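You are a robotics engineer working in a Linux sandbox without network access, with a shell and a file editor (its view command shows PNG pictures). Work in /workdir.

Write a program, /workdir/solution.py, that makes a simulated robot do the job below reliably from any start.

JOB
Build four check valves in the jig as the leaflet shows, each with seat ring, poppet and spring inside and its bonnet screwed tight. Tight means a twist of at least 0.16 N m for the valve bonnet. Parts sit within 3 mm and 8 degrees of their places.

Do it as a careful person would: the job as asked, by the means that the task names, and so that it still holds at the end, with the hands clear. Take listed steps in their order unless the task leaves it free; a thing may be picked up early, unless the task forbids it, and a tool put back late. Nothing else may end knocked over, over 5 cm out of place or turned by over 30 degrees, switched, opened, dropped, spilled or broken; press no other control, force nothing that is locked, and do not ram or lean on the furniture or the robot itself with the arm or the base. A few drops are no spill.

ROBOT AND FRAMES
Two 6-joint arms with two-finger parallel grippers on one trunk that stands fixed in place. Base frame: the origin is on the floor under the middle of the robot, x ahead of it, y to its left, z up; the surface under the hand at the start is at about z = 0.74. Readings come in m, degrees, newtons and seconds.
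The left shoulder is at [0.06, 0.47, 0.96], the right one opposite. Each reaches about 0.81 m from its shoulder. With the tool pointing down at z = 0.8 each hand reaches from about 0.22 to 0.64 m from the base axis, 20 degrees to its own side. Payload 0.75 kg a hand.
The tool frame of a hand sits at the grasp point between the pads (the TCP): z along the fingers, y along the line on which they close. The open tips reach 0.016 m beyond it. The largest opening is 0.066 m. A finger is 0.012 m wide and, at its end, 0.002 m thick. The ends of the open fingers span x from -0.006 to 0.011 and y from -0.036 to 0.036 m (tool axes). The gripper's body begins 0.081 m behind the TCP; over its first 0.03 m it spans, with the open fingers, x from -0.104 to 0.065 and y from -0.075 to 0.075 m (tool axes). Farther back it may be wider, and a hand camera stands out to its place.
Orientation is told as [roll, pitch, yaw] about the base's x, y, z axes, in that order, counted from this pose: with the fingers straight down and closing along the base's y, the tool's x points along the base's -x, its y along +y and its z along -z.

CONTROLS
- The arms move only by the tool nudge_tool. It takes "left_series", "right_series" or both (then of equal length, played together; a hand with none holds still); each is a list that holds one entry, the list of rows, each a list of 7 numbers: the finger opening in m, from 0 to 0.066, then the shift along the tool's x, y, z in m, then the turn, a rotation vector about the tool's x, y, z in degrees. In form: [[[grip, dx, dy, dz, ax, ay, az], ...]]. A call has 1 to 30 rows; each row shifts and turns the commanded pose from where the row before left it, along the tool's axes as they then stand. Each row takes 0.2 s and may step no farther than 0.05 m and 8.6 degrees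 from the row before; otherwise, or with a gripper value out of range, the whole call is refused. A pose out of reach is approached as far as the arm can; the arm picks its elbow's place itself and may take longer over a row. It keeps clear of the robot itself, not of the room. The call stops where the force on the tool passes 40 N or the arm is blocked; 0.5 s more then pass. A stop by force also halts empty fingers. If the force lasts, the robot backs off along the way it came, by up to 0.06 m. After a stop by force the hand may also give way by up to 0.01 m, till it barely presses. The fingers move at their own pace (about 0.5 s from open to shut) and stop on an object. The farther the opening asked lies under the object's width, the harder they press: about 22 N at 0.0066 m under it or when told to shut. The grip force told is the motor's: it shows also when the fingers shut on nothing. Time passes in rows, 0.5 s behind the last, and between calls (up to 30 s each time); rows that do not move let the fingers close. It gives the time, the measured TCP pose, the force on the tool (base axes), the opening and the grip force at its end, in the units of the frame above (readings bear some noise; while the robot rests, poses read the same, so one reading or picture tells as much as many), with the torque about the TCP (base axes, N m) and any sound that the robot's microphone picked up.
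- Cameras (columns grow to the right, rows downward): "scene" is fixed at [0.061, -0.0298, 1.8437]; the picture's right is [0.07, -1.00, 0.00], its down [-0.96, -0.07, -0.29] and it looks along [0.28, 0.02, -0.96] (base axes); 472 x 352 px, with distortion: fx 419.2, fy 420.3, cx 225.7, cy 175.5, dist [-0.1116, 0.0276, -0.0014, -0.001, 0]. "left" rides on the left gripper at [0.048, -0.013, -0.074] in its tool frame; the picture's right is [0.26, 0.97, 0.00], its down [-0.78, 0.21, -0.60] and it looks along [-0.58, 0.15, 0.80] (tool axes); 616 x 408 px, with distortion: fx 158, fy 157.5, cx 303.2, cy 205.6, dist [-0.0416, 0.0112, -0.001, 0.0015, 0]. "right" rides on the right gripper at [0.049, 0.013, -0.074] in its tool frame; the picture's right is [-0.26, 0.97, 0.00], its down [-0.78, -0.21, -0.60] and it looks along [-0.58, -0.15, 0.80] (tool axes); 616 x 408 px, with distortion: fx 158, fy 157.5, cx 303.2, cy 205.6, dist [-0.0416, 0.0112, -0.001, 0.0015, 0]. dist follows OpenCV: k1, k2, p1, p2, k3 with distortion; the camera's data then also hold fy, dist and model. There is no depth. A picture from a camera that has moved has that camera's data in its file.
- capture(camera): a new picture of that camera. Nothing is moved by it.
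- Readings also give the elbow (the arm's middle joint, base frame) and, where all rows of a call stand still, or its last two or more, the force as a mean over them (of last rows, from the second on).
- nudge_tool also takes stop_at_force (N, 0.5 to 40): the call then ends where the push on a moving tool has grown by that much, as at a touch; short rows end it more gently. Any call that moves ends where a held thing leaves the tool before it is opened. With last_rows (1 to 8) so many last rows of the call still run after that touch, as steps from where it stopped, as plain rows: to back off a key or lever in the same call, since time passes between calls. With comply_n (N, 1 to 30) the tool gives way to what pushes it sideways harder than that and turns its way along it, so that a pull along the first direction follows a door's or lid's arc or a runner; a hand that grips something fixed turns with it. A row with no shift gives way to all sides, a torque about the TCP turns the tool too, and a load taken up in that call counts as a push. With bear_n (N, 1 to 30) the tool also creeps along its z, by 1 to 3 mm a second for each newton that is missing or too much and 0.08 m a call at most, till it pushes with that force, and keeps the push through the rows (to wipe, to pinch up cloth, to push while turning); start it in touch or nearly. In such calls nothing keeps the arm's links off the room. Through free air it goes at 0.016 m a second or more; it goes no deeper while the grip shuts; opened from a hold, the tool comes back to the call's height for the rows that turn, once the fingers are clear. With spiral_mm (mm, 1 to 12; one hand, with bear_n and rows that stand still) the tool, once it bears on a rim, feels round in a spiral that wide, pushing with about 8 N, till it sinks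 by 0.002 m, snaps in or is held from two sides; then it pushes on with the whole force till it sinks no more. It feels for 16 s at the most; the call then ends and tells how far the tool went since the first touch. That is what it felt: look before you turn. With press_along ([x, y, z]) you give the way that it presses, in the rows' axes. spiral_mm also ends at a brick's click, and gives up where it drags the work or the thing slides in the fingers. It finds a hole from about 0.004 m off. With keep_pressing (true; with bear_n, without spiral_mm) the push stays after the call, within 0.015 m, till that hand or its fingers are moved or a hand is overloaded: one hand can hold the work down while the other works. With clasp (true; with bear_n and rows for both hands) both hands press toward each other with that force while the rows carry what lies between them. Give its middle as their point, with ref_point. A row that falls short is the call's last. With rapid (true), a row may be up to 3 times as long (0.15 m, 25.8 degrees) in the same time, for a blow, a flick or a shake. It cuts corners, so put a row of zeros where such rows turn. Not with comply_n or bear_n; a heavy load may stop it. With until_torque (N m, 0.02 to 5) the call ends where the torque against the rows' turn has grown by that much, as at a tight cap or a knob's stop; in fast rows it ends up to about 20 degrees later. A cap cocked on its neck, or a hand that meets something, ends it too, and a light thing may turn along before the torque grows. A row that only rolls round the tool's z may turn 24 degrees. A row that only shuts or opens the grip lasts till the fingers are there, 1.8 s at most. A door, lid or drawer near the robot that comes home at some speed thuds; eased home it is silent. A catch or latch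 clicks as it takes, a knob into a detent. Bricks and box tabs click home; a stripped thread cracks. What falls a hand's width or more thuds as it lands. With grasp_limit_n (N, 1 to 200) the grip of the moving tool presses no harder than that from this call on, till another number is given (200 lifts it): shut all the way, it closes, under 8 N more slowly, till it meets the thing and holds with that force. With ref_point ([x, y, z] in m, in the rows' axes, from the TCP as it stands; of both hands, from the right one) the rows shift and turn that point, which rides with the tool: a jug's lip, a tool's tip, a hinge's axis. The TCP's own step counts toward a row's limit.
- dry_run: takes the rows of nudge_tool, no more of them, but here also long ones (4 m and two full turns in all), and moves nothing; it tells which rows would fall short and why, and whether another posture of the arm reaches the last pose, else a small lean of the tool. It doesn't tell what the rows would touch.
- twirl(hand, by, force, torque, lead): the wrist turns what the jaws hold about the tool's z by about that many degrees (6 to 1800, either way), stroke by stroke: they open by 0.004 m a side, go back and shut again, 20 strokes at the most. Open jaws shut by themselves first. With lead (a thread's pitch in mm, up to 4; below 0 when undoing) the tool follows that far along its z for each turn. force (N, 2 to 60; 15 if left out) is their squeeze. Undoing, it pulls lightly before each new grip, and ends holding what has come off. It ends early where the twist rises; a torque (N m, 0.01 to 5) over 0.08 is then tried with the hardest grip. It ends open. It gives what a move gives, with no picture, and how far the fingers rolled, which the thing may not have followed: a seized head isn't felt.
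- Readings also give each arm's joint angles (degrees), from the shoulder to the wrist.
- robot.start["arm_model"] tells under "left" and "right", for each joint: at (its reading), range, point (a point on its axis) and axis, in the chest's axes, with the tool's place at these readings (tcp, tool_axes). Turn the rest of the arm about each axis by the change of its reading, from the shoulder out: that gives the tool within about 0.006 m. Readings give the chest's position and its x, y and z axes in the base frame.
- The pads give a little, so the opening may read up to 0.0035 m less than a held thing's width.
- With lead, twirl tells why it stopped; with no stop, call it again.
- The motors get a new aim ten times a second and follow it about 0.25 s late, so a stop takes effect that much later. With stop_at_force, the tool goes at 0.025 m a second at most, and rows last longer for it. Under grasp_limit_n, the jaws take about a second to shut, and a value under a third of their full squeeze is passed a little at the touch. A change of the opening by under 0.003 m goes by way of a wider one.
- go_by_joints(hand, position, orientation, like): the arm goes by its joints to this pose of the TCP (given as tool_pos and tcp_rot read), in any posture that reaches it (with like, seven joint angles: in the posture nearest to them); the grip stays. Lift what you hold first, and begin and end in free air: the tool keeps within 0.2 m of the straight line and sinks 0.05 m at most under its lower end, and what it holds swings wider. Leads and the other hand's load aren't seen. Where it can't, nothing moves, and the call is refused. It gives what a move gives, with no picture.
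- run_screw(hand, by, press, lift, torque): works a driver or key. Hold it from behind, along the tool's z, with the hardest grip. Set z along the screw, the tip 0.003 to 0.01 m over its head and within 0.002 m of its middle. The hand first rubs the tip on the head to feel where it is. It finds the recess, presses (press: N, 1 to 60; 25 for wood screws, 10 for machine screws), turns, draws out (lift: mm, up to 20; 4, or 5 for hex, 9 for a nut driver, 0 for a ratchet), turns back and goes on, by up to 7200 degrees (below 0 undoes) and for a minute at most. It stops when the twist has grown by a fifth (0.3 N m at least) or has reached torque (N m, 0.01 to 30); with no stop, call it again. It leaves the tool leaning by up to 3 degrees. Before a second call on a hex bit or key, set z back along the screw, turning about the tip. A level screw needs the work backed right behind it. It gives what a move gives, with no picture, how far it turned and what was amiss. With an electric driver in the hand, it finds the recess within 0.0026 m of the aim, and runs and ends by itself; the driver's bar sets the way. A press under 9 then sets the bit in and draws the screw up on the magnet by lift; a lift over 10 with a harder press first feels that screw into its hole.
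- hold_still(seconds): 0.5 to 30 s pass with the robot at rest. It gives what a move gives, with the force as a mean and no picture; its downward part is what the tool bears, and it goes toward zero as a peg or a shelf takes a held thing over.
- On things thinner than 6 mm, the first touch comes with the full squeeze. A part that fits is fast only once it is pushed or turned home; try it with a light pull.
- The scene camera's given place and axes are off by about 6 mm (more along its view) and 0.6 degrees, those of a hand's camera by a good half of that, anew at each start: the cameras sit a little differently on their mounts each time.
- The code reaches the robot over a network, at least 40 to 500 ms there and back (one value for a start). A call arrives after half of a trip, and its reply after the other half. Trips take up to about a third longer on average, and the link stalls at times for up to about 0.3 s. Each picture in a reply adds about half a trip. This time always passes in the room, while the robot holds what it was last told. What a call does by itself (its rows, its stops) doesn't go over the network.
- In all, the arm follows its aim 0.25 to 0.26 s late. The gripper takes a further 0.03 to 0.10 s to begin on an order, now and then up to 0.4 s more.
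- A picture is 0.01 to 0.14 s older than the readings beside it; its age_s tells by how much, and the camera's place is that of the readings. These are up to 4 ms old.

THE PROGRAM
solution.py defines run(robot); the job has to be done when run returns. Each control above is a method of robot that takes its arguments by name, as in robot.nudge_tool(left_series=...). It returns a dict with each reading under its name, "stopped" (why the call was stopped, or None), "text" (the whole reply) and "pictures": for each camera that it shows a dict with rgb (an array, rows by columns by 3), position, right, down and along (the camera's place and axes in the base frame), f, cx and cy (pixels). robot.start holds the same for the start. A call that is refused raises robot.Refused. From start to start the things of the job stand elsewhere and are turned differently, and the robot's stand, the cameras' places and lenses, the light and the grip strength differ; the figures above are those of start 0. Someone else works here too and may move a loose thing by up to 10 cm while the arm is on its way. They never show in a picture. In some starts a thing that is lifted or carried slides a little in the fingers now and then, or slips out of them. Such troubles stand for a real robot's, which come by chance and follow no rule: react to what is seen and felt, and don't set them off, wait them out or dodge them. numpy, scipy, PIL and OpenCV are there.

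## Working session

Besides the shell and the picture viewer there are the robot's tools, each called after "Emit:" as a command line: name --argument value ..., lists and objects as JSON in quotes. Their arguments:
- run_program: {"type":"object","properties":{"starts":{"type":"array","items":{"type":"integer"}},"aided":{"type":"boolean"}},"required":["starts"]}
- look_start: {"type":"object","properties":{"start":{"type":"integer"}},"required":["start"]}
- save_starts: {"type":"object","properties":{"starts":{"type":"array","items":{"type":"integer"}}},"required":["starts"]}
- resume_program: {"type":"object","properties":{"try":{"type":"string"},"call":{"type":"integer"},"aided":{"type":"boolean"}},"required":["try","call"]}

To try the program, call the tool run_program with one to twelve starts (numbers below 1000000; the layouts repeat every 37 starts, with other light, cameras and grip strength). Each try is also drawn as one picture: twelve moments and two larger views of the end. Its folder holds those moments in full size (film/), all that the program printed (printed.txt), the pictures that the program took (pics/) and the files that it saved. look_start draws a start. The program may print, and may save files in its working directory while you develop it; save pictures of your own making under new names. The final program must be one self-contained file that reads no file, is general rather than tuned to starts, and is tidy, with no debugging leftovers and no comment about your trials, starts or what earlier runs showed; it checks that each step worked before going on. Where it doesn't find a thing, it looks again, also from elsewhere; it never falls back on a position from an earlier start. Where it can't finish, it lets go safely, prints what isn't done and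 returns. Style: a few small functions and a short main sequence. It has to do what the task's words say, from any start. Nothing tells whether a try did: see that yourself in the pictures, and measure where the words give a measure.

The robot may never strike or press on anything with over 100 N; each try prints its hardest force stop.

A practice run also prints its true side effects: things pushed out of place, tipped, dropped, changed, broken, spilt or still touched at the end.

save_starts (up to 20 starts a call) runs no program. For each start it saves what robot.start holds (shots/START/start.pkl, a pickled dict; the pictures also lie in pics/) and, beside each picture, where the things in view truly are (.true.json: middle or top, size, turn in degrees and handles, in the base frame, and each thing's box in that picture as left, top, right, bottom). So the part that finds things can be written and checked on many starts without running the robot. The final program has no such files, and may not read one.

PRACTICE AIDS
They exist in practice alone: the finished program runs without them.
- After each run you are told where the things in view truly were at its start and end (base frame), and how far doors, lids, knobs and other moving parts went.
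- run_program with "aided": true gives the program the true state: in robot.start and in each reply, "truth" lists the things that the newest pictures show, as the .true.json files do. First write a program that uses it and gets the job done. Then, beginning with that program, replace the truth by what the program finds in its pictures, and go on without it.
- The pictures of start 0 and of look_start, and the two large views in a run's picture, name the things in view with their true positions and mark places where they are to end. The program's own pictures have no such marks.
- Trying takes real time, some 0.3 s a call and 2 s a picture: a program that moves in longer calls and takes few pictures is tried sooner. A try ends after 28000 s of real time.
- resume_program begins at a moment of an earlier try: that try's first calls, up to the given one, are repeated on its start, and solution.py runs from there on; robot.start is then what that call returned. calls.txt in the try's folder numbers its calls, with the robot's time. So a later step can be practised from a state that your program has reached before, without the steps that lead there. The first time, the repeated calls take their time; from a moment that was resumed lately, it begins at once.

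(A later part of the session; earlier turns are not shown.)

```bash
cd /workdir && cat src/e*.py src/f*.py
```

```text
# ---------------------------------------------------------------- the parts, and finding them

def prism(radius, low, high, sides=24):
    """The corners of an upright prism given in mm; radius is the distance of its sides."""
    angle = (np.arange(2 * sides) + 0.5) * 2 * np.pi / sides
    radius = radius / np.cos(np.pi / sides)
    return np.c_[radius * np.cos(angle), radius * np.sin(angle), np.repeat([low, high], sides)] * MM


class Kind:
    """A kind of part. Its patches tell how it shows in its material's map from above and from below. Measures are in mm:

    grip is how high and how wide it is gripped; heights are those of its foot over the nest's floor
    where it begins to go in, where it is let go, and where it then rests. Fallen, it is tilted by sprawl degrees."""

    def __init__(self, name, material, grip, heights, sprawl, shape, patches):
        self.name, self.material, self.sprawl, self.shape, self.patches = name, material, sprawl, shape, patches
        self.grip_height, self.grip_width, self.entry, self.release, self.seat = np.r_[grip, heights] * MM
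        self.six_sided, self.opening = material == "brass", self.grip_width + 12.5 * MM
        self.radius, self.height = norm(shape.points[:, :2], axis=1).max(), shape.points[:, 2].max()


BODY = Kind("body", "brass", (21, 29), (10.4, 2, 0), 94,
            Shape((6, [(16, 0), (16, 14), (0, 14), (0, 0)]),
                  (48, [(15, 14), (15, 26), (14.1, 27), (14.1, 38), (13.3, 40), (11.5, 40), (11.5, 14)])),
            [(prism(16, 0, 14, 6), 1, 1), (prism(14.3, 14, 40), 1, 1), (prism(11.5, 40, 40), 1.6, None)])
RING = Kind("seat ring", "white", (5.7, 19.2), (40, 30, 14), 90,
            Shape((48, [(10.38, 0), (10.38, 6.7), (9.9, 7.2), (6.05, 7.2), (6.05, 0)])),
            [(prism(10.5, 0, 7), 0.2, 1), (prism(10.5, 7, 7), 1, None), (prism(6.1, 7, 7), -0.3, None)])
POPPET = Kind("poppet", "steel", (16, 8.6), (40, 33, 22), 106,
              Shape((48, [(9.4, 0), (10.15, 0.8), (10.15, 5.5), (4.67, 5.5), (4.67, 24), (3.55, 26.4), (0, 26.4), (0, 0)])),
              [(prism(10, 1.5, 5.4), 1, 1), (prism(4.6, 5, 26), 1, 1), (prism(9.8, 0, 1.5), None, 0)])
SPRING = Kind("spring", "dark", (14, 14.4), (48, 36, 28), 90,
              Shape((48, [(7.6, 0), (7.6, 19.6), (5.5, 19.6), (5.5, 0)])),
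              [(prism(7.75, 0, 20), 1, 1)])
BONNET = Kind("bonnet", "brass", (12, 33.8), (40, 34.5, 33), 90,
              Shape((6, [(17, 0), (17, 22), (0, 22), (0, 0)]),
                    (48, [(15.2, 22), (15.2, 23.5), (13.4, 25.6), (7.3, 25.6), (7.3, 44), (6.9, 46), (4.1, 46), (4.1, 22)])),
              [(prism(17, 0, 22, 6), 1, 1), (prism(7.3, 22, 46), 1, 1), (prism(4.1, 46, 46), 0.3, None)])
KINDS = BODY, RING, POPPET, SPRING, BONNET


class Part:
    """A part and its pose: in the world, or in the tool's frame while it is a hand's load of a certain width."""

    def __init__(self, kind, pose, likeness=1, width=0):
        self.kind, self.pose, self.likeness, self.width = kind, pose, likeness, width

    @property
    def points(self):
        return at(self.pose, self.kind.shape.points)

    @property
    def middle(self):
        return at(self.pose, self.kind.height / 2 * UP)

    @property
    def top(self):
        return np.r_[self.middle[:2], self.points[:, 2].max()]

    @property
    def stands(self):
        return self.pose[2, 2] > 0.8

    @property
    def azimuth(self):
        """Where the top of a lying part points, in degrees."""
        return np.degrees(np.arctan2(self.pose[1, 2], self.pose[0, 2]))

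    def askew(self, heading):
        """By how many degrees fingers with this heading miss the faces that they are to press on."""
        if self.stands:
            return sixth(heading - yaw_of(self.pose) + 30) * (self.kind is BONNET)
        return (heading - self.azimuth + 45) % 90 - 45

    def hold(self, heading=0):
        """Where the fingertips go and how wide they open to grip it; a lying part is gripped across or by its ends."""
        kind = self.kind
        if self.stands:
            return at(self.pose, kind.grip_height * UP), kind.opening
        if abs(np.cos(np.radians(heading - self.azimuth))) > 0.7:
            return at(self.pose, kind.grip_height * UP) - 4 * MM * UP, 2 * kind.radius + 10 * MM
        return self.middle - 4 * MM * UP, kind.height + 10 * MM


def resting(kind, spot, yaw, tilt=0):
    """The pose of a part that stands or lies on the table with its middle over a spot."""
    pose = frame(turn=np.radians(yaw) * UP) @ frame(turn=[0, np.radians(tilt), 0]) @ frame(-kind.height / 2 * UP)
    return frame([spot[0], spot[1], TABLE + 2 * MM - at(pose, kind.shape.points)[:, 2].min()]) @ pose


def materials(view):
    """How much each pixel looks like each material, judged against the green of the table."""
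    r, g, b = np.moveaxis(view.rgb + 1, 2, 0)
    table = (g > 1.12 * r) & (g > 0.95 * b) & (b > 0.9 * r) & (g > 50) & (view.hidden == 0)
    green = np.median(view.rgb[table], 0) if table.sum() > 500 else np.float32([115, 150, 150])
    r, g, b = np.moveaxis((view.rgb + 1) / green, 2, 0)

    def ramp(value, low, high):
        return np.clip((value - low) / (high - low), 0, 1)
    brass, warm = ramp((r - b) / (r + b), 0.17, 0.35), (r - g) / (r + g)
    return {"brass": brass * (1 + 0.6 * ramp(warm, 0.24, 0.32)), "white": r * (1 - brass),
            "steel": ramp(warm, 0.01, 0.1) * ramp(g, 0.45, 0.65) * (1 - brass),
            "dark": ramp(np.maximum(r * 0.8, b), 0.85, 0.45), "mat": ramp(np.minimum(r, g) - 1.5 * np.abs(b - g), 0.1, 0.6)}


def table_grid(low, high, height):
    x, y = np.meshgrid(*(np.arange(a, b, 2 * MM) for a, b in zip(low, high)))
    return np.dstack([x, y, np.full_like(x, height)])


def peaks(likeness, least):
    return (likeness == cv2.dilate(likeness, np.ones((13, 13)))) & (likeness > least)


def match(view, image, kind, pose, reach):
    """Slide a part's look by up to reach pixels over its material's map. Gives the best likeness and pose."""
    side = 1 if at(inv(pose), view.pose[:3, 3])[2] > kind.height else 2
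    patches = [(view.pixel(at(pose, patch[0])), patch[side]) for patch in kind.patches if patch[side] is not None]
    corners = np.vstack([outline for outline, _ in patches])
    margin = 2 + 0.12 * np.ptp(corners, axis=0).min()
    low, high = np.int32(corners.min(0) - margin), np.int32(corners.max(0) + margin + 2)
    if np.mean(view.shows(corners)) < 0.9:
        return 0, pose
    look = np.zeros((high - low)[::-1] * 3, np.float32)
    for outline, value in patches:
        cv2.fillConvexPoly(look, cv2.convexHull(np.int32(((outline - low) * 3 + 1) * 16)), value, shift=4)
    look = cv2.GaussianBlur(look, (0, 0), 2)[1::3, 1::3]
    window = cv2.getRectSubPix(image, (high - low + 2 * reach).tolist(), ((low + high - 1) / 2).tolist())
    _, likeness, _, place = cv2.minMaxLoc(cv2.matchTemplate(window, look, cv2.TM_CCOEFF_NORMED))
    middle = at(pose, kind.height / 2 * UP)
    slope = (view.pixel(middle + np.eye(3)[:2] * MM) - view.pixel(middle)) / MM
    return likeness, frame(np.r_[np.linalg.solve(slope.T, np.subtract(place, reach)), 0]) @ pose


def best_match(view, image, kind, spot, tilt):
    """The part, standing or lying with this tilt, that best explains what is seen near a spot."""
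    reach = int(kind.height / 3 * view.focal[0] / norm(spot - view.pose[:3, 3])) + 2
    coarse, fine = (range(0, 360, 30), range(-15, 16, 5)) if tilt else ([0], range(0, 60 if kind.six_sided else 1, 10))
    _, pose, yaw = max((match(view, image, kind, resting(kind, spot, yaw, tilt), reach) + (yaw,) for yaw in coarse), key=first)
    spot = at(pose, kind.height / 2 * UP)
    likeness, pose = max((match(view, image, kind, resting(kind, spot, yaw + more, tilt), 2) for more in fine), key=first)
    return Part(kind, pose, likeness + 0.17 * (kind is RING and not tilt) - 0.03 * bool(tilt))


def detect(view, fallen=()):
    """The parts that a view shows, likeliest first: standing ones, and lying ones of the kinds that may have fallen."""
    eye, maps, found = view.pose[:3, 3], materials(view), []
    far = 1.4 * (eye[2] - TABLE)
    for kind in KINDS:
        grid = table_grid(np.maximum(eye[:2] - far, (0.2, -0.62)), np.minimum(eye[:2] + far, (0.83, 0.58)),
                          TABLE + kind.height / 2)
        radius, pixels = np.hypot(*np.mgrid[-17:18, -17:18]) * 2 * MM - kind.radius, view.pixel(grid)
        inner, outer = radius < 0, np.abs(radius - 8 * MM) < 5 * MM
        contrast = cv2.filter2D(sample(maps["steel" if kind is RING else kind.material], pixels), -1,
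                                inner / inner.sum() - outer / outer.sum())
        spots = peaks(contrast, 0.25 if kind in fallen else 0.4) & view.shows(pixels) & (norm(grid[..., :2] - eye[:2], axis=2) < far)
        for spot, strength in zip(grid[spots], contrast[spots]):
            for tilt in (0, kind.sprawl) if kind in fallen else (0,):
                found.append(best_match(view, maps[kind.material], kind, spot, tilt))
                found[-1].likeness += min(0, strength - (0.35 if tilt else 0.6))
    return apart([part for part in found if part.likeness > 0.7])


def first(row):
    return row[0]


def apart(found):
    """Of parts found at one place, keep the likeliest."""
    kept = []
    for part in sorted(found, key=lambda part: -part.likeness):
        if all(apart_by(part.middle, other.middle) > 24 * MM for other in kept):
            kept.append(part)
    return kept


def track(view, kind, pose, spread, covers=(), reaches=(3, 2, 1.5)):
    """Refine a part's pose by those of its edges that the covers (shape, pose) leave in sight.

    spread is its doubt in its own axes (mm, degrees). Gives the pose and the share of edges found."""
    middle = frame(kind.grip_height * UP)

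    def placed(x):
        return pose @ middle @ frame(x[:3], x[3:]) @ inv(middle)

    def edges_at(seen):
        edges, outline = kind.shape.seen_from(inv(seen)[:3, 3])
        edges = edges[view.shows(view.pixel(edges[:, :3], seen)) & (outline | (kind is not SPRING))]
        for shape, place in covers:
            points = at(inv(place) @ view.pose @ seen, edges[:, :3])
            edges = edges[~shape.blocks(points, at(inv(place), view.pose[:3, 3]) - points)]
        return edges
    x, _, share = follow(view, view.rgb, edges_at, lambda x: inv(view.pose) @ placed(x),
                         0.3 * np.r_[np.multiply(spread[:3], MM), np.radians(spread[3:])] + 1e-6, reaches, 14)
    return placed(x), share


def best_shifted(view, kind, pose, shifts):
    """Of a pose shifted in these ways, the one whose edges fall on the strongest steps of colour."""
    seen = inv(view.pose) @ pose
    edges, outline = kind.shape.seen_from(inv(seen)[:3, 3])
    edges = edges[outline | (kind is not SPRING)]
    across, pixels = view.normals(edges, seen)[1], view.pixel(at(pose, edges[:, :3]) + shifts[:, None])
    steps = norm(sample(view.rgb, pixels + 0.7 * across) - sample(view.rgb, pixels - 0.7 * across), axis=2)
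    score = np.sum(np.minimum(steps / 50, 1) * view.shows(pixels), 1) / (view.shows(pixels).sum(1) + 5)
    return frame(shifts[np.argmax(score - 12 * norm(shifts, axis=1))]) @ pose


def locate(view, kind, guesses, spread, covers=()):
    """Track a part from several guesses. Gives the fit that finds most of its edges, near the first guess if as good."""
    fits = [track(view, kind, guess, spread, covers) for guess in guesses]
    return max(fits, key=lambda fit: fit[1] - 15 * norm(fit[0][:3, 3] - guesses[0][:3, 3]))


def turned(kind, pose):
    """A pose, and for a six-sided part the other ways that it may be turned."""
    return [pose @ frame(turn=yaw * UP) for yaw in np.radians(range(0, 60 if kind.six_sided else 1, 12))]


# ---------------------------------------------------------------- the bench, and ways across it

# Keep-out blocks round the jig (ahead, left; mm): two corners, top, rounding.
FIXTURES = MM * np.array(
    [(-50, -134, 50, 134, 12, 0), (0, -96, 0, 96, 22.5, 29), (-130, -900, 70, -443, 66, 0), (-160, 610, 90, 900, 60, 0)]
    + [(115 + 0.577 * z, y0, 320, y1, z + 10, 0) for z in range(0, 270, 15) for y0, y1 in ((-212, 212), (-950, -528), (555, 980))])
TRAY_PLACES = [box_points((-90, -10), (y - 40, y + 40), (0, 0), 2) for y in (-256.5, 256.5)]
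TRAY_TURNS = [frame(turn=yaw * UP) for yaw in np.radians(np.arange(-7.5, 8, 1.5))]
TRAY_EDGES = np.vstack([line(*ends, count) for s in (-1, 1) for z in (0, 9) for *ends, count in (
    ((-120, 91 * s, z), (120, 91 * s, z), (0, s, 0), 16), ((136 * s, -75, z), (136 * s, 75, z), (s, 0, 0), 10))])
TRAY_WALLS = np.array([line(a, b, UP, 6)[:, :3] for s in (-1, 1)
                       for a, b in (((-135, 90 * s, 0), (135, 90 * s, 0)), ((135 * s, -90, 0), (135 * s, 90, 0)))])
FINGER_POINTS = np.vstack([np.linspace(FINGER_BLOCKS[0, :4], FINGER_BLOCKS[0, 4:], 8).reshape(-1, 3), FINGER_BLOCKS[1]])
GRIPPER_POINTS = np.vstack([box_points((-25, 25), (-75, 75), (-81, -115), 25), box_points((-108, -60), (-21, 21), (-90, -140), 30),
                            box_points((45, 72), (-23, 23), (-70, -95), 12), box_points((-35, 35), (-35, 35), (-130, -200), 40)])
LEANS, HEADINGS = range(10, 51, 5), np.arange(-140, 141, 5)


def rest_pose(hand):
    return tips_at([0.33, 0.36 * hand.sign, 0.97], 0, -20 * hand.sign)


class Bench:
    """What is known to stand where: the jig, the loose parts, and the parts in each nest."""

    def __init__(self, hands, jig):
        self.hands, self.jig, self.loose, self.valves = hands, jig, [], [[] for _ in NESTS]
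        self.station = jig @ frame([0, 0, TABLE - PLATE], -np.pi / 2 * UP)
        self.nests = [jig @ frame(nest) for nest in NESTS]
        self.tight, self.failures, self.phantoms = set(), [], []
        self.tray_votes = np.array([[-norm(places - places.mean(0), axis=1) - abs(turn[1, 0]) for turn in TRAY_TURNS]
                                    for places in TRAY_PLACES])

    @property
    def parts(self):
        return self.loose + sum(self.valves, [])

    @property
    def walls(self):
        rows = []
        for places, votes in zip(TRAY_PLACES, self.tray_votes):
            turn, place = np.unravel_index(votes.argmax(), votes.shape)
            for wall in at(TRAY_TURNS[turn], TRAY_WALLS) + places[place]:
                rows += [(*np.minimum(a, b)[:2], *np.maximum(a, b)[:2], 12 * MM, 3 * MM) for a, b in zip(wall, wall[1:])]
        return np.array(rows)

    def blocks(self, but=()):
        rows = []
        for part in self.parts:
            if part not in but:
                ends = at(inv(self.station) @ part.pose, [0 * UP, part.kind.height * UP])[:, :2]
                rows.append((*ends.min(0), *ends.max(0), part.top[2] - TABLE, part.kind.radius))
        return np.vstack([FIXTURES, self.walls, *rows])

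    def gaps(self, points, blocks):
        """How far each point lies beside each block, and how far over it."""
        p = at(inv(self.station), points)[:, None]
        beside = norm(np.maximum(np.maximum(blocks[:, :2] - p[..., :2], p[..., :2] - blocks[:, 2:4]), 0), axis=2)
        return beside - blocks[:, 5], p[..., 2] - blocks[:, 4]

    def room(self, points, blocks):
        """The least distance between these points and the blocks."""
        return np.hypot(*np.maximum(self.gaps(points, blocks), 0)).min(initial=1)

    def standing(self, kind):
        return [part for part in self.loose if part.kind is kind and part.stands]

    def fallen(self):
        """The kinds of which a part lies, or may lie since it is not known to be anywhere."""
        return [kind for kind in KINDS if self.missing(kind) > 0 or any(part.kind is kind and not part.stands for part in self.loose)]

    def missing(self, kind):
        """How many parts of a kind are not known to be anywhere."""
        return len(NESTS) - sum(part.kind is kind for part in self.parts)

    def complete(self):
        return all(self.missing(kind) <= 0 for kind in KINDS)

    def unfinished(self):
        lacks = [[kind.name for kind in KINDS[len(valve):]] + ["tightening"] for valve in self.valves]
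        return "; ".join(f"valve {n + 1} from the right lacks {', '.join(lack)}" for n, lack in enumerate(lacks) if n not in self.tight)

    def notice(self, found, least=0.72):
        """Take in the detected parts that are new; doubtful ones only while their kind is short."""
        for part in found:
            if (part.likeness > (least if self.missing(part.kind) > 0 else 0.84 if part.stands else 1)
                    and self.gaps(part.middle[None], FIXTURES)[0].min() > 2 * MM
                    and all(apart_by(other.middle, part.middle) > 20 * MM for other in self.loose)
                    and sum((other.kind, other.stands) == (part.kind, part.stands)
                            and apart_by(other.middle, part.middle) < 10 * MM for other in self.phantoms) < 2):
                self.loose.append(part)

    def notice_trays(self, view):
        """Count, for each place where a tray may stand, how well its outline parts it from the green mat."""
        seen, mat = inv(view.pose) @ self.station, materials(view)["mat"]
        for places, tray_votes in zip(TRAY_PLACES, self.tray_votes):
            eye = inv(seen)[:3, 3] - places.mean(0)
            facing = ((eye - TRAY_EDGES[:, :3]) * TRAY_EDGES[:, 6:]).sum(1) > 0
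            edges = TRAY_EDGES[(facing == (TRAY_EDGES[:, 2] == 0)) & (norm(TRAY_EDGES[:, :3] - eye, axis=1) < 1.8 * eye[2])]
            for turn, votes in zip(TRAY_TURNS, tray_votes) if len(edges) else ():
                outer, inner = (view.pixel(places[:, None] + at(turn, edges[:, :3] + side * edges[:, 6:]), seen)
                                for side in (1.5 * MM, -1.5 * MM))
                votes += np.sum((sample(mat, outer) - sample(mat, inner)) * view.shows(outer) * view.shows(inner), 1)

    def costs(self, hand, point, opening, lean, but=()):
        """For each heading, how awkward it is to have the fingertips at a point and to shut them (infinite if impossible)."""
        costs, blocks = np.full(len(HEADINGS), np.inf), self.blocks(but)
        blocks = blocks[self.gaps(point[None], blocks)[0][0] < 0.22]
        fingers = np.vstack([both_fingers(FINGER_POINTS, opening), both_fingers(FINGER_POINTS[:4], max(0, opening - 10 * MM))])
        ahead = bearing(hand, point)
        for k in np.flatnonzero(np.abs(HEADINGS - ahead) < 93):
            pose = tips_at(point, lean, HEADINGS[k])
            spare = next((s for s in (1, 0.35) if hand.reaches(pose, s) and hand.reaches(frame(0.065 * UP) @ pose, s)), 0)
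            if spare and at(pose, GRIPPER_POINTS)[:, 2].min() > TABLE + 10 * MM:
                room = min(1.5 * self.room(at(pose, fingers), blocks), self.room(at(pose, GRIPPER_POINTS), blocks))
                if room > 0.7 * MM:
                    costs[k] = 30 * MM / min(room, 30 * MM) + ((HEADINGS[k] - ahead) / 50) ** 2 + 10 * (1 - spare)
        return costs + max(0, 0.05 - hand.sign * point[1]) * 10

    def clear_way(self, hand, poses):
        """These poses at the heights where the hand and its load pass over everything, and what that way costs.

        It is high enough for a part that stands where none is known; a load is best carried over bare table."""
        points = np.vstack([both_fingers(FINGER_POINTS[::3], max(hand.grip, 0.034)), GRIPPER_POINTS])
        if hand.load:
            points = np.vstack([points, at(hand.load.pose, prism(hand.load.kind.radius / MM, hand.load.kind.height / MM, 0, 6))])
        blocks, heights, cost = np.vstack([self.blocks(), (-2, -2, 2, 2, 46 * MM, 0)]), [], 0
        for pose in poses:
            beside, over = self.gaps(at(pose, points), blocks)
            heights.append(pose[2, 3] + (14 if hand.load else 32) * MM - over[beside < 10 * MM].min())
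            cost += 0.08 * bool(hand.load and beside[-6:, :-1].min() < 8 * MM)
        heights[0], heights[-1] = max(heights[0], poses[0][2, 3]), max(heights[-1], poses[-1][2, 3])
        steps = np.arange(len(poses))
        heights = (heights - 20 * MM * np.maximum(np.abs(steps - steps[:, None]) - 1, 0)).max(1)
        way = [frame((height - pose[2, 3]) * UP) @ pose for height, pose in zip(heights, poses)]
        return cost + np.sum(heights - TABLE) + 100 * sum(not hand.reaches(pose, 0.2) for pose in way), way

    def travel(self, hand, goal):
        """Send the other hand to rest, and go to a pose."""
        for other in self.hands:
            if other is not hand and norm(other.pose[:3, 3] - rest_pose(other)[:3, 3]) > 0.04:
                self.go(other, rest_pose(other))
        self.go(hand, goal)

    def go(self, hand, goal):
        """Go to a pose over everything else, with the fingers turned more upright where the arm needs that."""
        hand.offset = np.eye(4)
        start = hand.pose
        swing = np.linspace(hand.joints, hand.joints_for(goal), 2 * len(between(start, goal, 0.03, 8)) + 1)
        cost, way = self.clear_way(hand, [hand.model(joints, hand.bend) for joints in swing])
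        ways = [(cost + 90, way)]
        aside = unit(np.cross(goal[:3, 3] - start[:3, 3], UP))
        for tilt in np.radians([0, 12, 24]):
            vias = [frame(aside * detour) @ pose @ frame(turn=[0, tilt, 0]) for pose in between(start, goal, 1, 360, 4)[:3]
                    for detour in ((0, -0.04, 0.04, -0.08, 0.08, -0.14, 0.14) if hand.load else (0, -0.12, 0.12))]
            ways += [self.clear_way(hand, [start] + between(start, via, 0.02, 6) + between(via, goal, 0.02, 6))
                     for via in vias if via[0, 3] > min(self.jig[0, 3] - 0.18, start[0, 3] - MM, goal[0, 3] - MM)]
            cost, way = min(ways, key=first)
            if cost < 100:
                break
        stretch = 10 if hand.load else 20
        for k in range(0, len(way), stretch):
            hand.move(*way[k:k + stretch], pace=0.018 if hand.load else 0.03)
        hand.move(goal, rests=1)
```

```bash
cd /workdir && sed -n 1,290p src/g*.py
```

```text
# ---------------------------------------------------------------- looking round and planning

def set_up(hands):
    """Calibrate both arms at the jig."""
    for _ in range(3):
        sightings = []
        try:
            for hand in hands:
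                hand.bend = np.zeros(9)
                hand.jump(rest_pose(hand))
            for hand in hands:
                jig = calibrate(hand, sightings)
                hand.move(rest_pose(hand), pace=0.04)
            return Bench(hands, jig)
        except Mishap as mishap:
            print("trying again:", mishap)
    raise Stuck("the arms could not be calibrated at the jig")


def survey(bench):
    """Look over the whole bench with both hands and list the loose parts anew; look from elsewhere if some are short."""
    found = []
    for ahead, aside in ((0, 0), (-0.05, 0.09), (0.02, -0.07)):
        fallen = bench.fallen() if bench.parts else ()
        for hand in bench.hands:
            bench.travel(hand, rest_pose(hand))
            hand.grip = 0
            for x, y, lean, heading in ((0.33, 0.36, 8, 0), (0.33, 0.1, 8, -10), (0.48, 0.1, 25, -20), (0.47, 0.36, 15, 0), (0.6, 0.36, 24, 0)):
                hand.move(tips_at([x + ahead, (y + aside) * hand.sign, 0.94], lean, heading * hand.sign), rests=1, pace=0.03)
                view = hand.look()
                found += detect(view, fallen)
                bench.notice_trays(view)
        bench.loose = []
        bench.notice(apart(found))
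        if bench.complete():
            return


def looking_at(hand, point):
    """The most upright pose with the fingertips at a point, or as near to it as the arm gets."""
    while True:
        for lean in LEANS[:-1]:
            pose = tips_at(point, lean, bearing(hand, point))
            if hand.reaches(pose):
                return pose
        point = point + 0.02 * unit(rest_pose(hand)[:3, 3] - point)


def search(bench, hand, point):
    """Look from close by for a part that has come to lie near a point, and then everywhere."""
    hand.grip = 0
    for ahead, aside in ((0, 0), (-0.07, 0.05), (-0.04, -0.08), (0.05, 0)):
        spot = np.array([np.clip(point[0] + ahead, 0.28, bench.jig[0, 3] + 0.08), point[1] + aside, TABLE + 0.14])
        if not bench.complete():
            bench.travel(hand, looking_at(hand, spot))
            bench.notice(detect(hand.look(), bench.fallen()))
    if not bench.complete():
        survey(bench)


def free_spot(bench, hand, lean, kind):
    """A roomy place on the table where this hand can put a part, as near as may be to the front of the jig."""
    spots = table_grid((bench.jig[0, 3] - 0.18, -0.4), (bench.jig[0, 3] + 0.04, 0.4), TABLE)[::8, ::8].reshape(-1, 3)
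    room = bench.gaps(spots, bench.blocks())[0].min(1)
    order = np.argsort(0.15 * norm(spots - bench.jig[:3, 3] + [0.12, 0, 0], axis=1) - np.minimum(room, 0.045))
    for spot in spots[order][room[order] > 0.025]:
        if (hand.reaches(tips_at(spot + 0.01 * UP, lean, bearing(hand, spot)), 1.5)
                and bench.costs(hand, spot + kind.grip_height * UP, kind.opening, lean).min() < 8):
            return spot
    return spots[order[0]]


def taking(bench, hand, part, lean, heading=0):
    """For each heading, how awkward it is to grip a part; the fingers can turn it by a little to suit them."""
    askew = part.askew(HEADINGS)
    return bench.costs(hand, *part.hold(heading), lean, [part]) + np.where(np.abs(askew) < 21, (askew / 4) ** 2, np.inf)


def shyness(bench, hand, part):
    """For each heading, a further cost where gripping a part has failed before; a ring is dragged clear in the end."""
    failures = [(its_hand, heading) for its_hand, point, heading in bench.failures if apart_by(point, part.middle) < 15 * MM]
    if part.kind is RING and part.stands and len(failures) > 2:
        return np.inf
    return sum(1 + 4 * (its_hand is hand) * (np.abs(HEADINGS - heading) < 25) for its_hand, heading in failures)


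def cheapest(options):
    cost, *best = min(options, key=first, default=[np.inf])
    return best if np.isfinite(cost) else None


def plan(bench, parts, n=None):
    """The least awkward way to bring one of these standing parts to nest n, or else to a free spot.

    Gives hand, part, lean, the heading to take it and the tool's pose to put it; or None."""
    options = []
    for hand, lean in itertools.product(bench.hands, LEANS):
        put = None
        for part in parts:
            kind, take = part.kind, taking(bench, hand, part, lean) + shyness(bench, hand, part)
            if np.isfinite(take).any() and put is None:
                point = free_spot(bench, hand, lean, kind) if n is None else at(bench.nests[n], kind.seat * UP)
                point = point + (kind.grip_height if n is None else max(kind.grip_height + kind.release, kind.entry) - kind.seat) * UP
                put = bench.costs(hand, point, kind.opening + WIDER, lean, () if n is None else bench.valves[n])
            if put is not None:
                cost = take[:, None] + put + lean / (7 if kind is RING else 15) + np.abs(HEADINGS[:, None] - HEADINGS) / 200
                if kind is BODY and n is not None:
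                    cost[np.abs(sixth(HEADINGS[:, None] - yaw_of(part.pose) - HEADINGS + yaw_of(bench.jig))) > 2.5] = np.inf
                i, j = np.unravel_index(cost.argmin(), cost.shape)
                options.append((cost[i, j], hand, part, lean, HEADINGS[i], tips_at(point, lean, HEADINGS[j])))
    return cheapest(options)


def plan_raising(bench, part):
    """Like plan, for a lying part: swing it so near to upright that it rights itself, or else lay it elsewhere in line with the arm."""
    kind, options, puts = part.kind, [], {}
    for hand, lean, quarter in itertools.product(bench.hands, range(-35, 46, 10), range(4)):
        square = part.azimuth + 90 * quarter
        costs = taking(bench, hand, part, lean, square) + shyness(bench, hand, part)
        take, heading = min(zip(np.where(np.cos(np.radians(HEADINGS - square)) > 0.9, costs, np.inf), HEADINGS))
        swings = [((1 - quarter) * 5 * round((kind.sprawl - left) / 5), left / 4) for left in (0, 12, 24) if quarter % 2 == 0]
        for swing, penalty in swings + [(0, 30)]:
            if np.isfinite(take) and -35 <= lean + swing <= 45:
                if (hand, lean + swing) not in puts:
                    point = free_spot(bench, hand, lean + swing, kind) + kind.grip_height * UP
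                    puts[hand, lean + swing] = point, bench.costs(hand, point, kind.opening + WIDER, lean + swing)
                point, put = puts[hand, lean + swing]
                put = put + 20 * (not swing) * np.sin(np.radians(HEADINGS + 90 * quarter - bearing(hand, point))) ** 2
                goal = tips_at(point, lean + swing, HEADINGS[put.argmin()])
                options.append((take + put.min() + penalty, hand, part, lean, heading, goal))
    return cheapest(options)


# ---------------------------------------------------------------- taking a part and setting it down

WIDER = 6 * MM


def sight_loose(view, part, doubt, least=0.4):
    """Refine a loose part's pose, given its doubt in mm."""
    kind, shifts = part.kind, box_points((-doubt, doubt), (-doubt, doubt), (-0.7 * doubt, 0.7 * doubt), doubt)
    guesses = (turned(kind, part.pose) if part.stands else [part.pose]) + [frame(shift) @ part.pose for shift in shifts]
    turns = [0, 0, 15 * kind.six_sided] if part.stands else [10, 2, 3 * kind.six_sided]
    pose, share = locate(view, kind, guesses, [doubt] * 3 + turns)
    if share < least:
        raise Mishap(f"the {kind.name} is no longer where it was")
    part.pose = pose


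def approach(bench, hand, part, lean, heading):
    """Hover over a part, see it and its neighbours anew, and take it off the list of loose parts."""
    bench.travel(hand, tips_at(part.top + 0.04 * UP, lean, heading))
    view, stood = hand.look(), part.stands
    found = detect(view, () if stood else [part.kind])
    bench.notice(found, 0.84)
    bench.loose.remove(part)
    bench.phantoms.append(part)
    part.pose = next((seen for seen in found if seen.kind is part.kind and apart_by(seen.middle, part.middle) < 20 * MM), part).pose
    sight_loose(view, part, 3.5, 0.52 if part.stands else 0.45)
    bench.phantoms.pop()
    if part.stands != stood:
        raise Mishap(f"the {part.kind.name} stands after all")


def close_in(hand, part, lean, heading):
    """Bring the fingertips down by sight to where a part is gripped."""
    hand.move(tips_at(np.r_[part.hold(heading)[0][:2], part.top[2] + 12 * MM], lean, heading), rests=1)
    sight_loose(hand.look(), part, 3)
    if part.top[2] > part.hold(heading)[0][2] + 3 * MM:
        hand.move(tips_at(part.hold(heading)[0] + 9 * MM * UP, lean, heading))
    hand.centre(TIP, part.hold(heading)[0] + 3.5 * MM * UP, 1.5 * MM)
    sight_loose(hand.look(), part, 1.5)
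    point = part.hold(heading)[0]
    hand.centre(TIP, point + 2.5 * MM * UP, 0.9 * MM)
    hand.sink(TIP, point[2] - 0.3 * MM)
    if norm(at(hand.pose, TIP) - point) > 4 * MM:
        raise Mishap(f"the fingers do not get down round the {part.kind.name}")


def pick(bench, hand, part, lean, heading):
    """Grip a part, and see how it sits in the fingers."""
    kind, hand.grip = part.kind, part.hold(heading)[1]
    approach(bench, hand, part, lean, heading)
    costs = taking(bench, hand, part, lean, heading) + ((HEADINGS - heading) / 7) ** 2
    cost, heading = min(zip(np.where(np.abs(HEADINGS - heading) <= 15, costs, np.inf), HEADINGS))
    if np.isinf(cost):
        bench.loose.append(part)
        raise Mishap(f"there is no longer room to grip the {kind.name} from this side")
    close_in(hand, part, lean, heading)
    hand.set_grip(0)
    shallow = at(inv(hand.pose), part.hold(heading)[0]) - TIP
    if hand.width < 4 * MM or part.stands and (abs(hand.width - kind.grip_width) > 1.8 * MM
                                               or kind is RING and not -2 * MM < shallow[2] < 1.1 * MM):
        raise Mishap(f"the {kind.name} was not gripped well")
    squared = frame(part.middle, np.radians(part.askew(heading_of(hand.pose))) * UP) @ frame(-part.middle) @ part.pose
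    hand.load, hand.origin = Part(kind, frame([0, -shallow[1], 0]) @ inv(hand.pose) @ squared, width=hand.width), hand.pose
    sight_load(hand, hand.look(), shifts=box_points((-3.5, 3.5), (-1, 1), (0, 0), 0.4))


def slides(kind):
    """The shifts by which a part may have slid down in the fingers."""
    return box_points((0, 0), (0, 0), ((kind.grip_height - kind.height) / MM - 2, 1), 0.4)


def sight_load(hand, view, covers=(), shifts=np.zeros((1, 3))):
    """Refine the load's pose, trying these shifts (out, aside and up); then hide it in the view."""
    kind, tool = hand.load.kind, view.pose @ inv(hand.mount)
    if hand.width < 4 * MM:
        raise Mishap(f"the {kind.name} has slipped out")
    guess = best_shifted(view, kind, tool @ hand.load.pose, at(frame(turn=np.radians(heading_of(tool)) * UP), shifts))
    pose, share = track(view, kind, guess, [0.7, 0.7, 0.7, 2, 2, 3 * kind.six_sided], covers)
    if share < 0.5 and kind.six_sided:
        tipped = [tool @ frame(TIP, [0, tilt, 0]) @ frame(-TIP) @ inv(tool) @ guess for tilt in np.radians([0, -7, 7, -14, 14])]
        pose, share = locate(view, kind, tipped + turned(kind, guess), [1, 1, 1, 4, 4, 12], covers)
    hand.load.pose = inv(tool) @ pose
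    view.hide(at(pose, kind.shape.points))
    return share


def let_go(hand):
    kind, hand.load = hand.load.kind, None
    hand.set_grip(min(OPEN, hand.width + 12.5 * MM + WIDER))
    hand.rise(kind.height - kind.grip_height + 0.03)


def set_down(bench, hand, goal):
    """Put the load on the table with the tool at this pose, or elsewhere if something has come to stand there."""
    kind = hand.load.kind
    bench.travel(hand, frame(0.06 * UP) @ goal)
    view = hand.look()
    sight_load(hand, view, shifts=slides(kind))
    bench.notice(detect(view), 0.84)
    spot = at(goal, hand.load.middle)
    if any(apart_by(part.middle, spot) < part.kind.radius + kind.radius + 4 * MM for part in bench.loose):
        goal = frame((free_spot(bench, hand, lean_of(goal), kind) - spot) * [1, 1, 0]) @ goal
        bench.travel(hand, frame(0.06 * UP) @ goal)
    lowest = hand.load.points[at(goal, hand.load.points)[:, 2].argmin()]
    hand.move(frame((TABLE + 14 * MM - at(goal, lowest)[2]) * UP) @ goal)
    hand.sink(lowest, TABLE - 6 * MM, 6 * MM)
    part = Part(kind, hand.pose @ hand.load.pose)
    part.pose = resting(kind, part.pose[:3, 3], yaw_of(part.pose)) if part.stands else resting(kind, part.middle, part.azimuth, kind.sprawl)
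    bench.loose.append(part)
    let_go(hand)


def drag_clear(bench, ring):
    """Draw a ring into the open with the shut fingertips in its hole. False if there is no way to."""
    way = cheapest((cost + abs(lean - 25) / 10, hand, lean, heading) for hand in bench.hands for lean in LEANS
                   for cost, heading in zip(bench.costs(hand, ring.top + 3 * MM * UP, 0, lean, [ring]), HEADINGS))
    if way:
        hand, lean, heading = way
        hand.grip, corner = 0, TIP + [2 * MM, 0, 0]
        approach(bench, hand, ring, lean, heading)
        hand.move(tips_at(ring.top + 14 * MM * UP, lean, heading), rests=1)
        sight_loose(hand.look(), ring, 3)
        hand.centre(corner, ring.top + 4 * MM * UP, MM)
        hand.sink(corner, ring.top[2] - 4 * MM, 3 * MM)
        shifts = unit(prism(1, 0, 0)) * 28 * MM
        room = [bench.gaps(ring.middle + np.outer([0.2, 0.5, 0.75, 1], shift), bench.blocks())[0].min(1) for shift in shifts]
        shift = shifts[np.argmax(np.cumprod(np.clip(room, 1e-6, 0.03), 1)[:, -1])]
        hand.move(frame(shift - MM * UP) @ hand.pose, pace=3 * MM)
        hand.rise(0.05)
    return bool(way)


# ---------------------------------------------------------------- putting a part in its valve

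def covers_of(bench, n, count=None):
    return [(NEST, bench.nests[n])] + [(part.kind.shape, part.pose) for part in bench.valves[n][:count]]


def holding_over(hand, place, height, heading):
    """The tool's pose with the load upright at this height over a place; a body keeps its flats in line with it."""
    turn = heading - heading_of(place @ inv(hand.load.pose))
    return place @ frame(height * UP, np.radians(turn - (hand.load.kind is BODY) * sixth(turn)) * UP) @ inv(hand.load.pose)


def look_at_jig(bench, hand):
    """Take a picture, and correct the arm's readings by where it shows the jig."""
    view = hand.look()
    plain = view.hidden.copy()
    for part in bench.parts:
        view.hide(part.points)
    if hand.load:
        view.hide(hand.load.points, inv(hand.mount))
    seen, _, share = track_jig(view, inv(view.pose) @ bench.jig, (5, 3, 2, 1.5))
    if share < 0.45:
        raise Mishap("the jig is not where it was")
```

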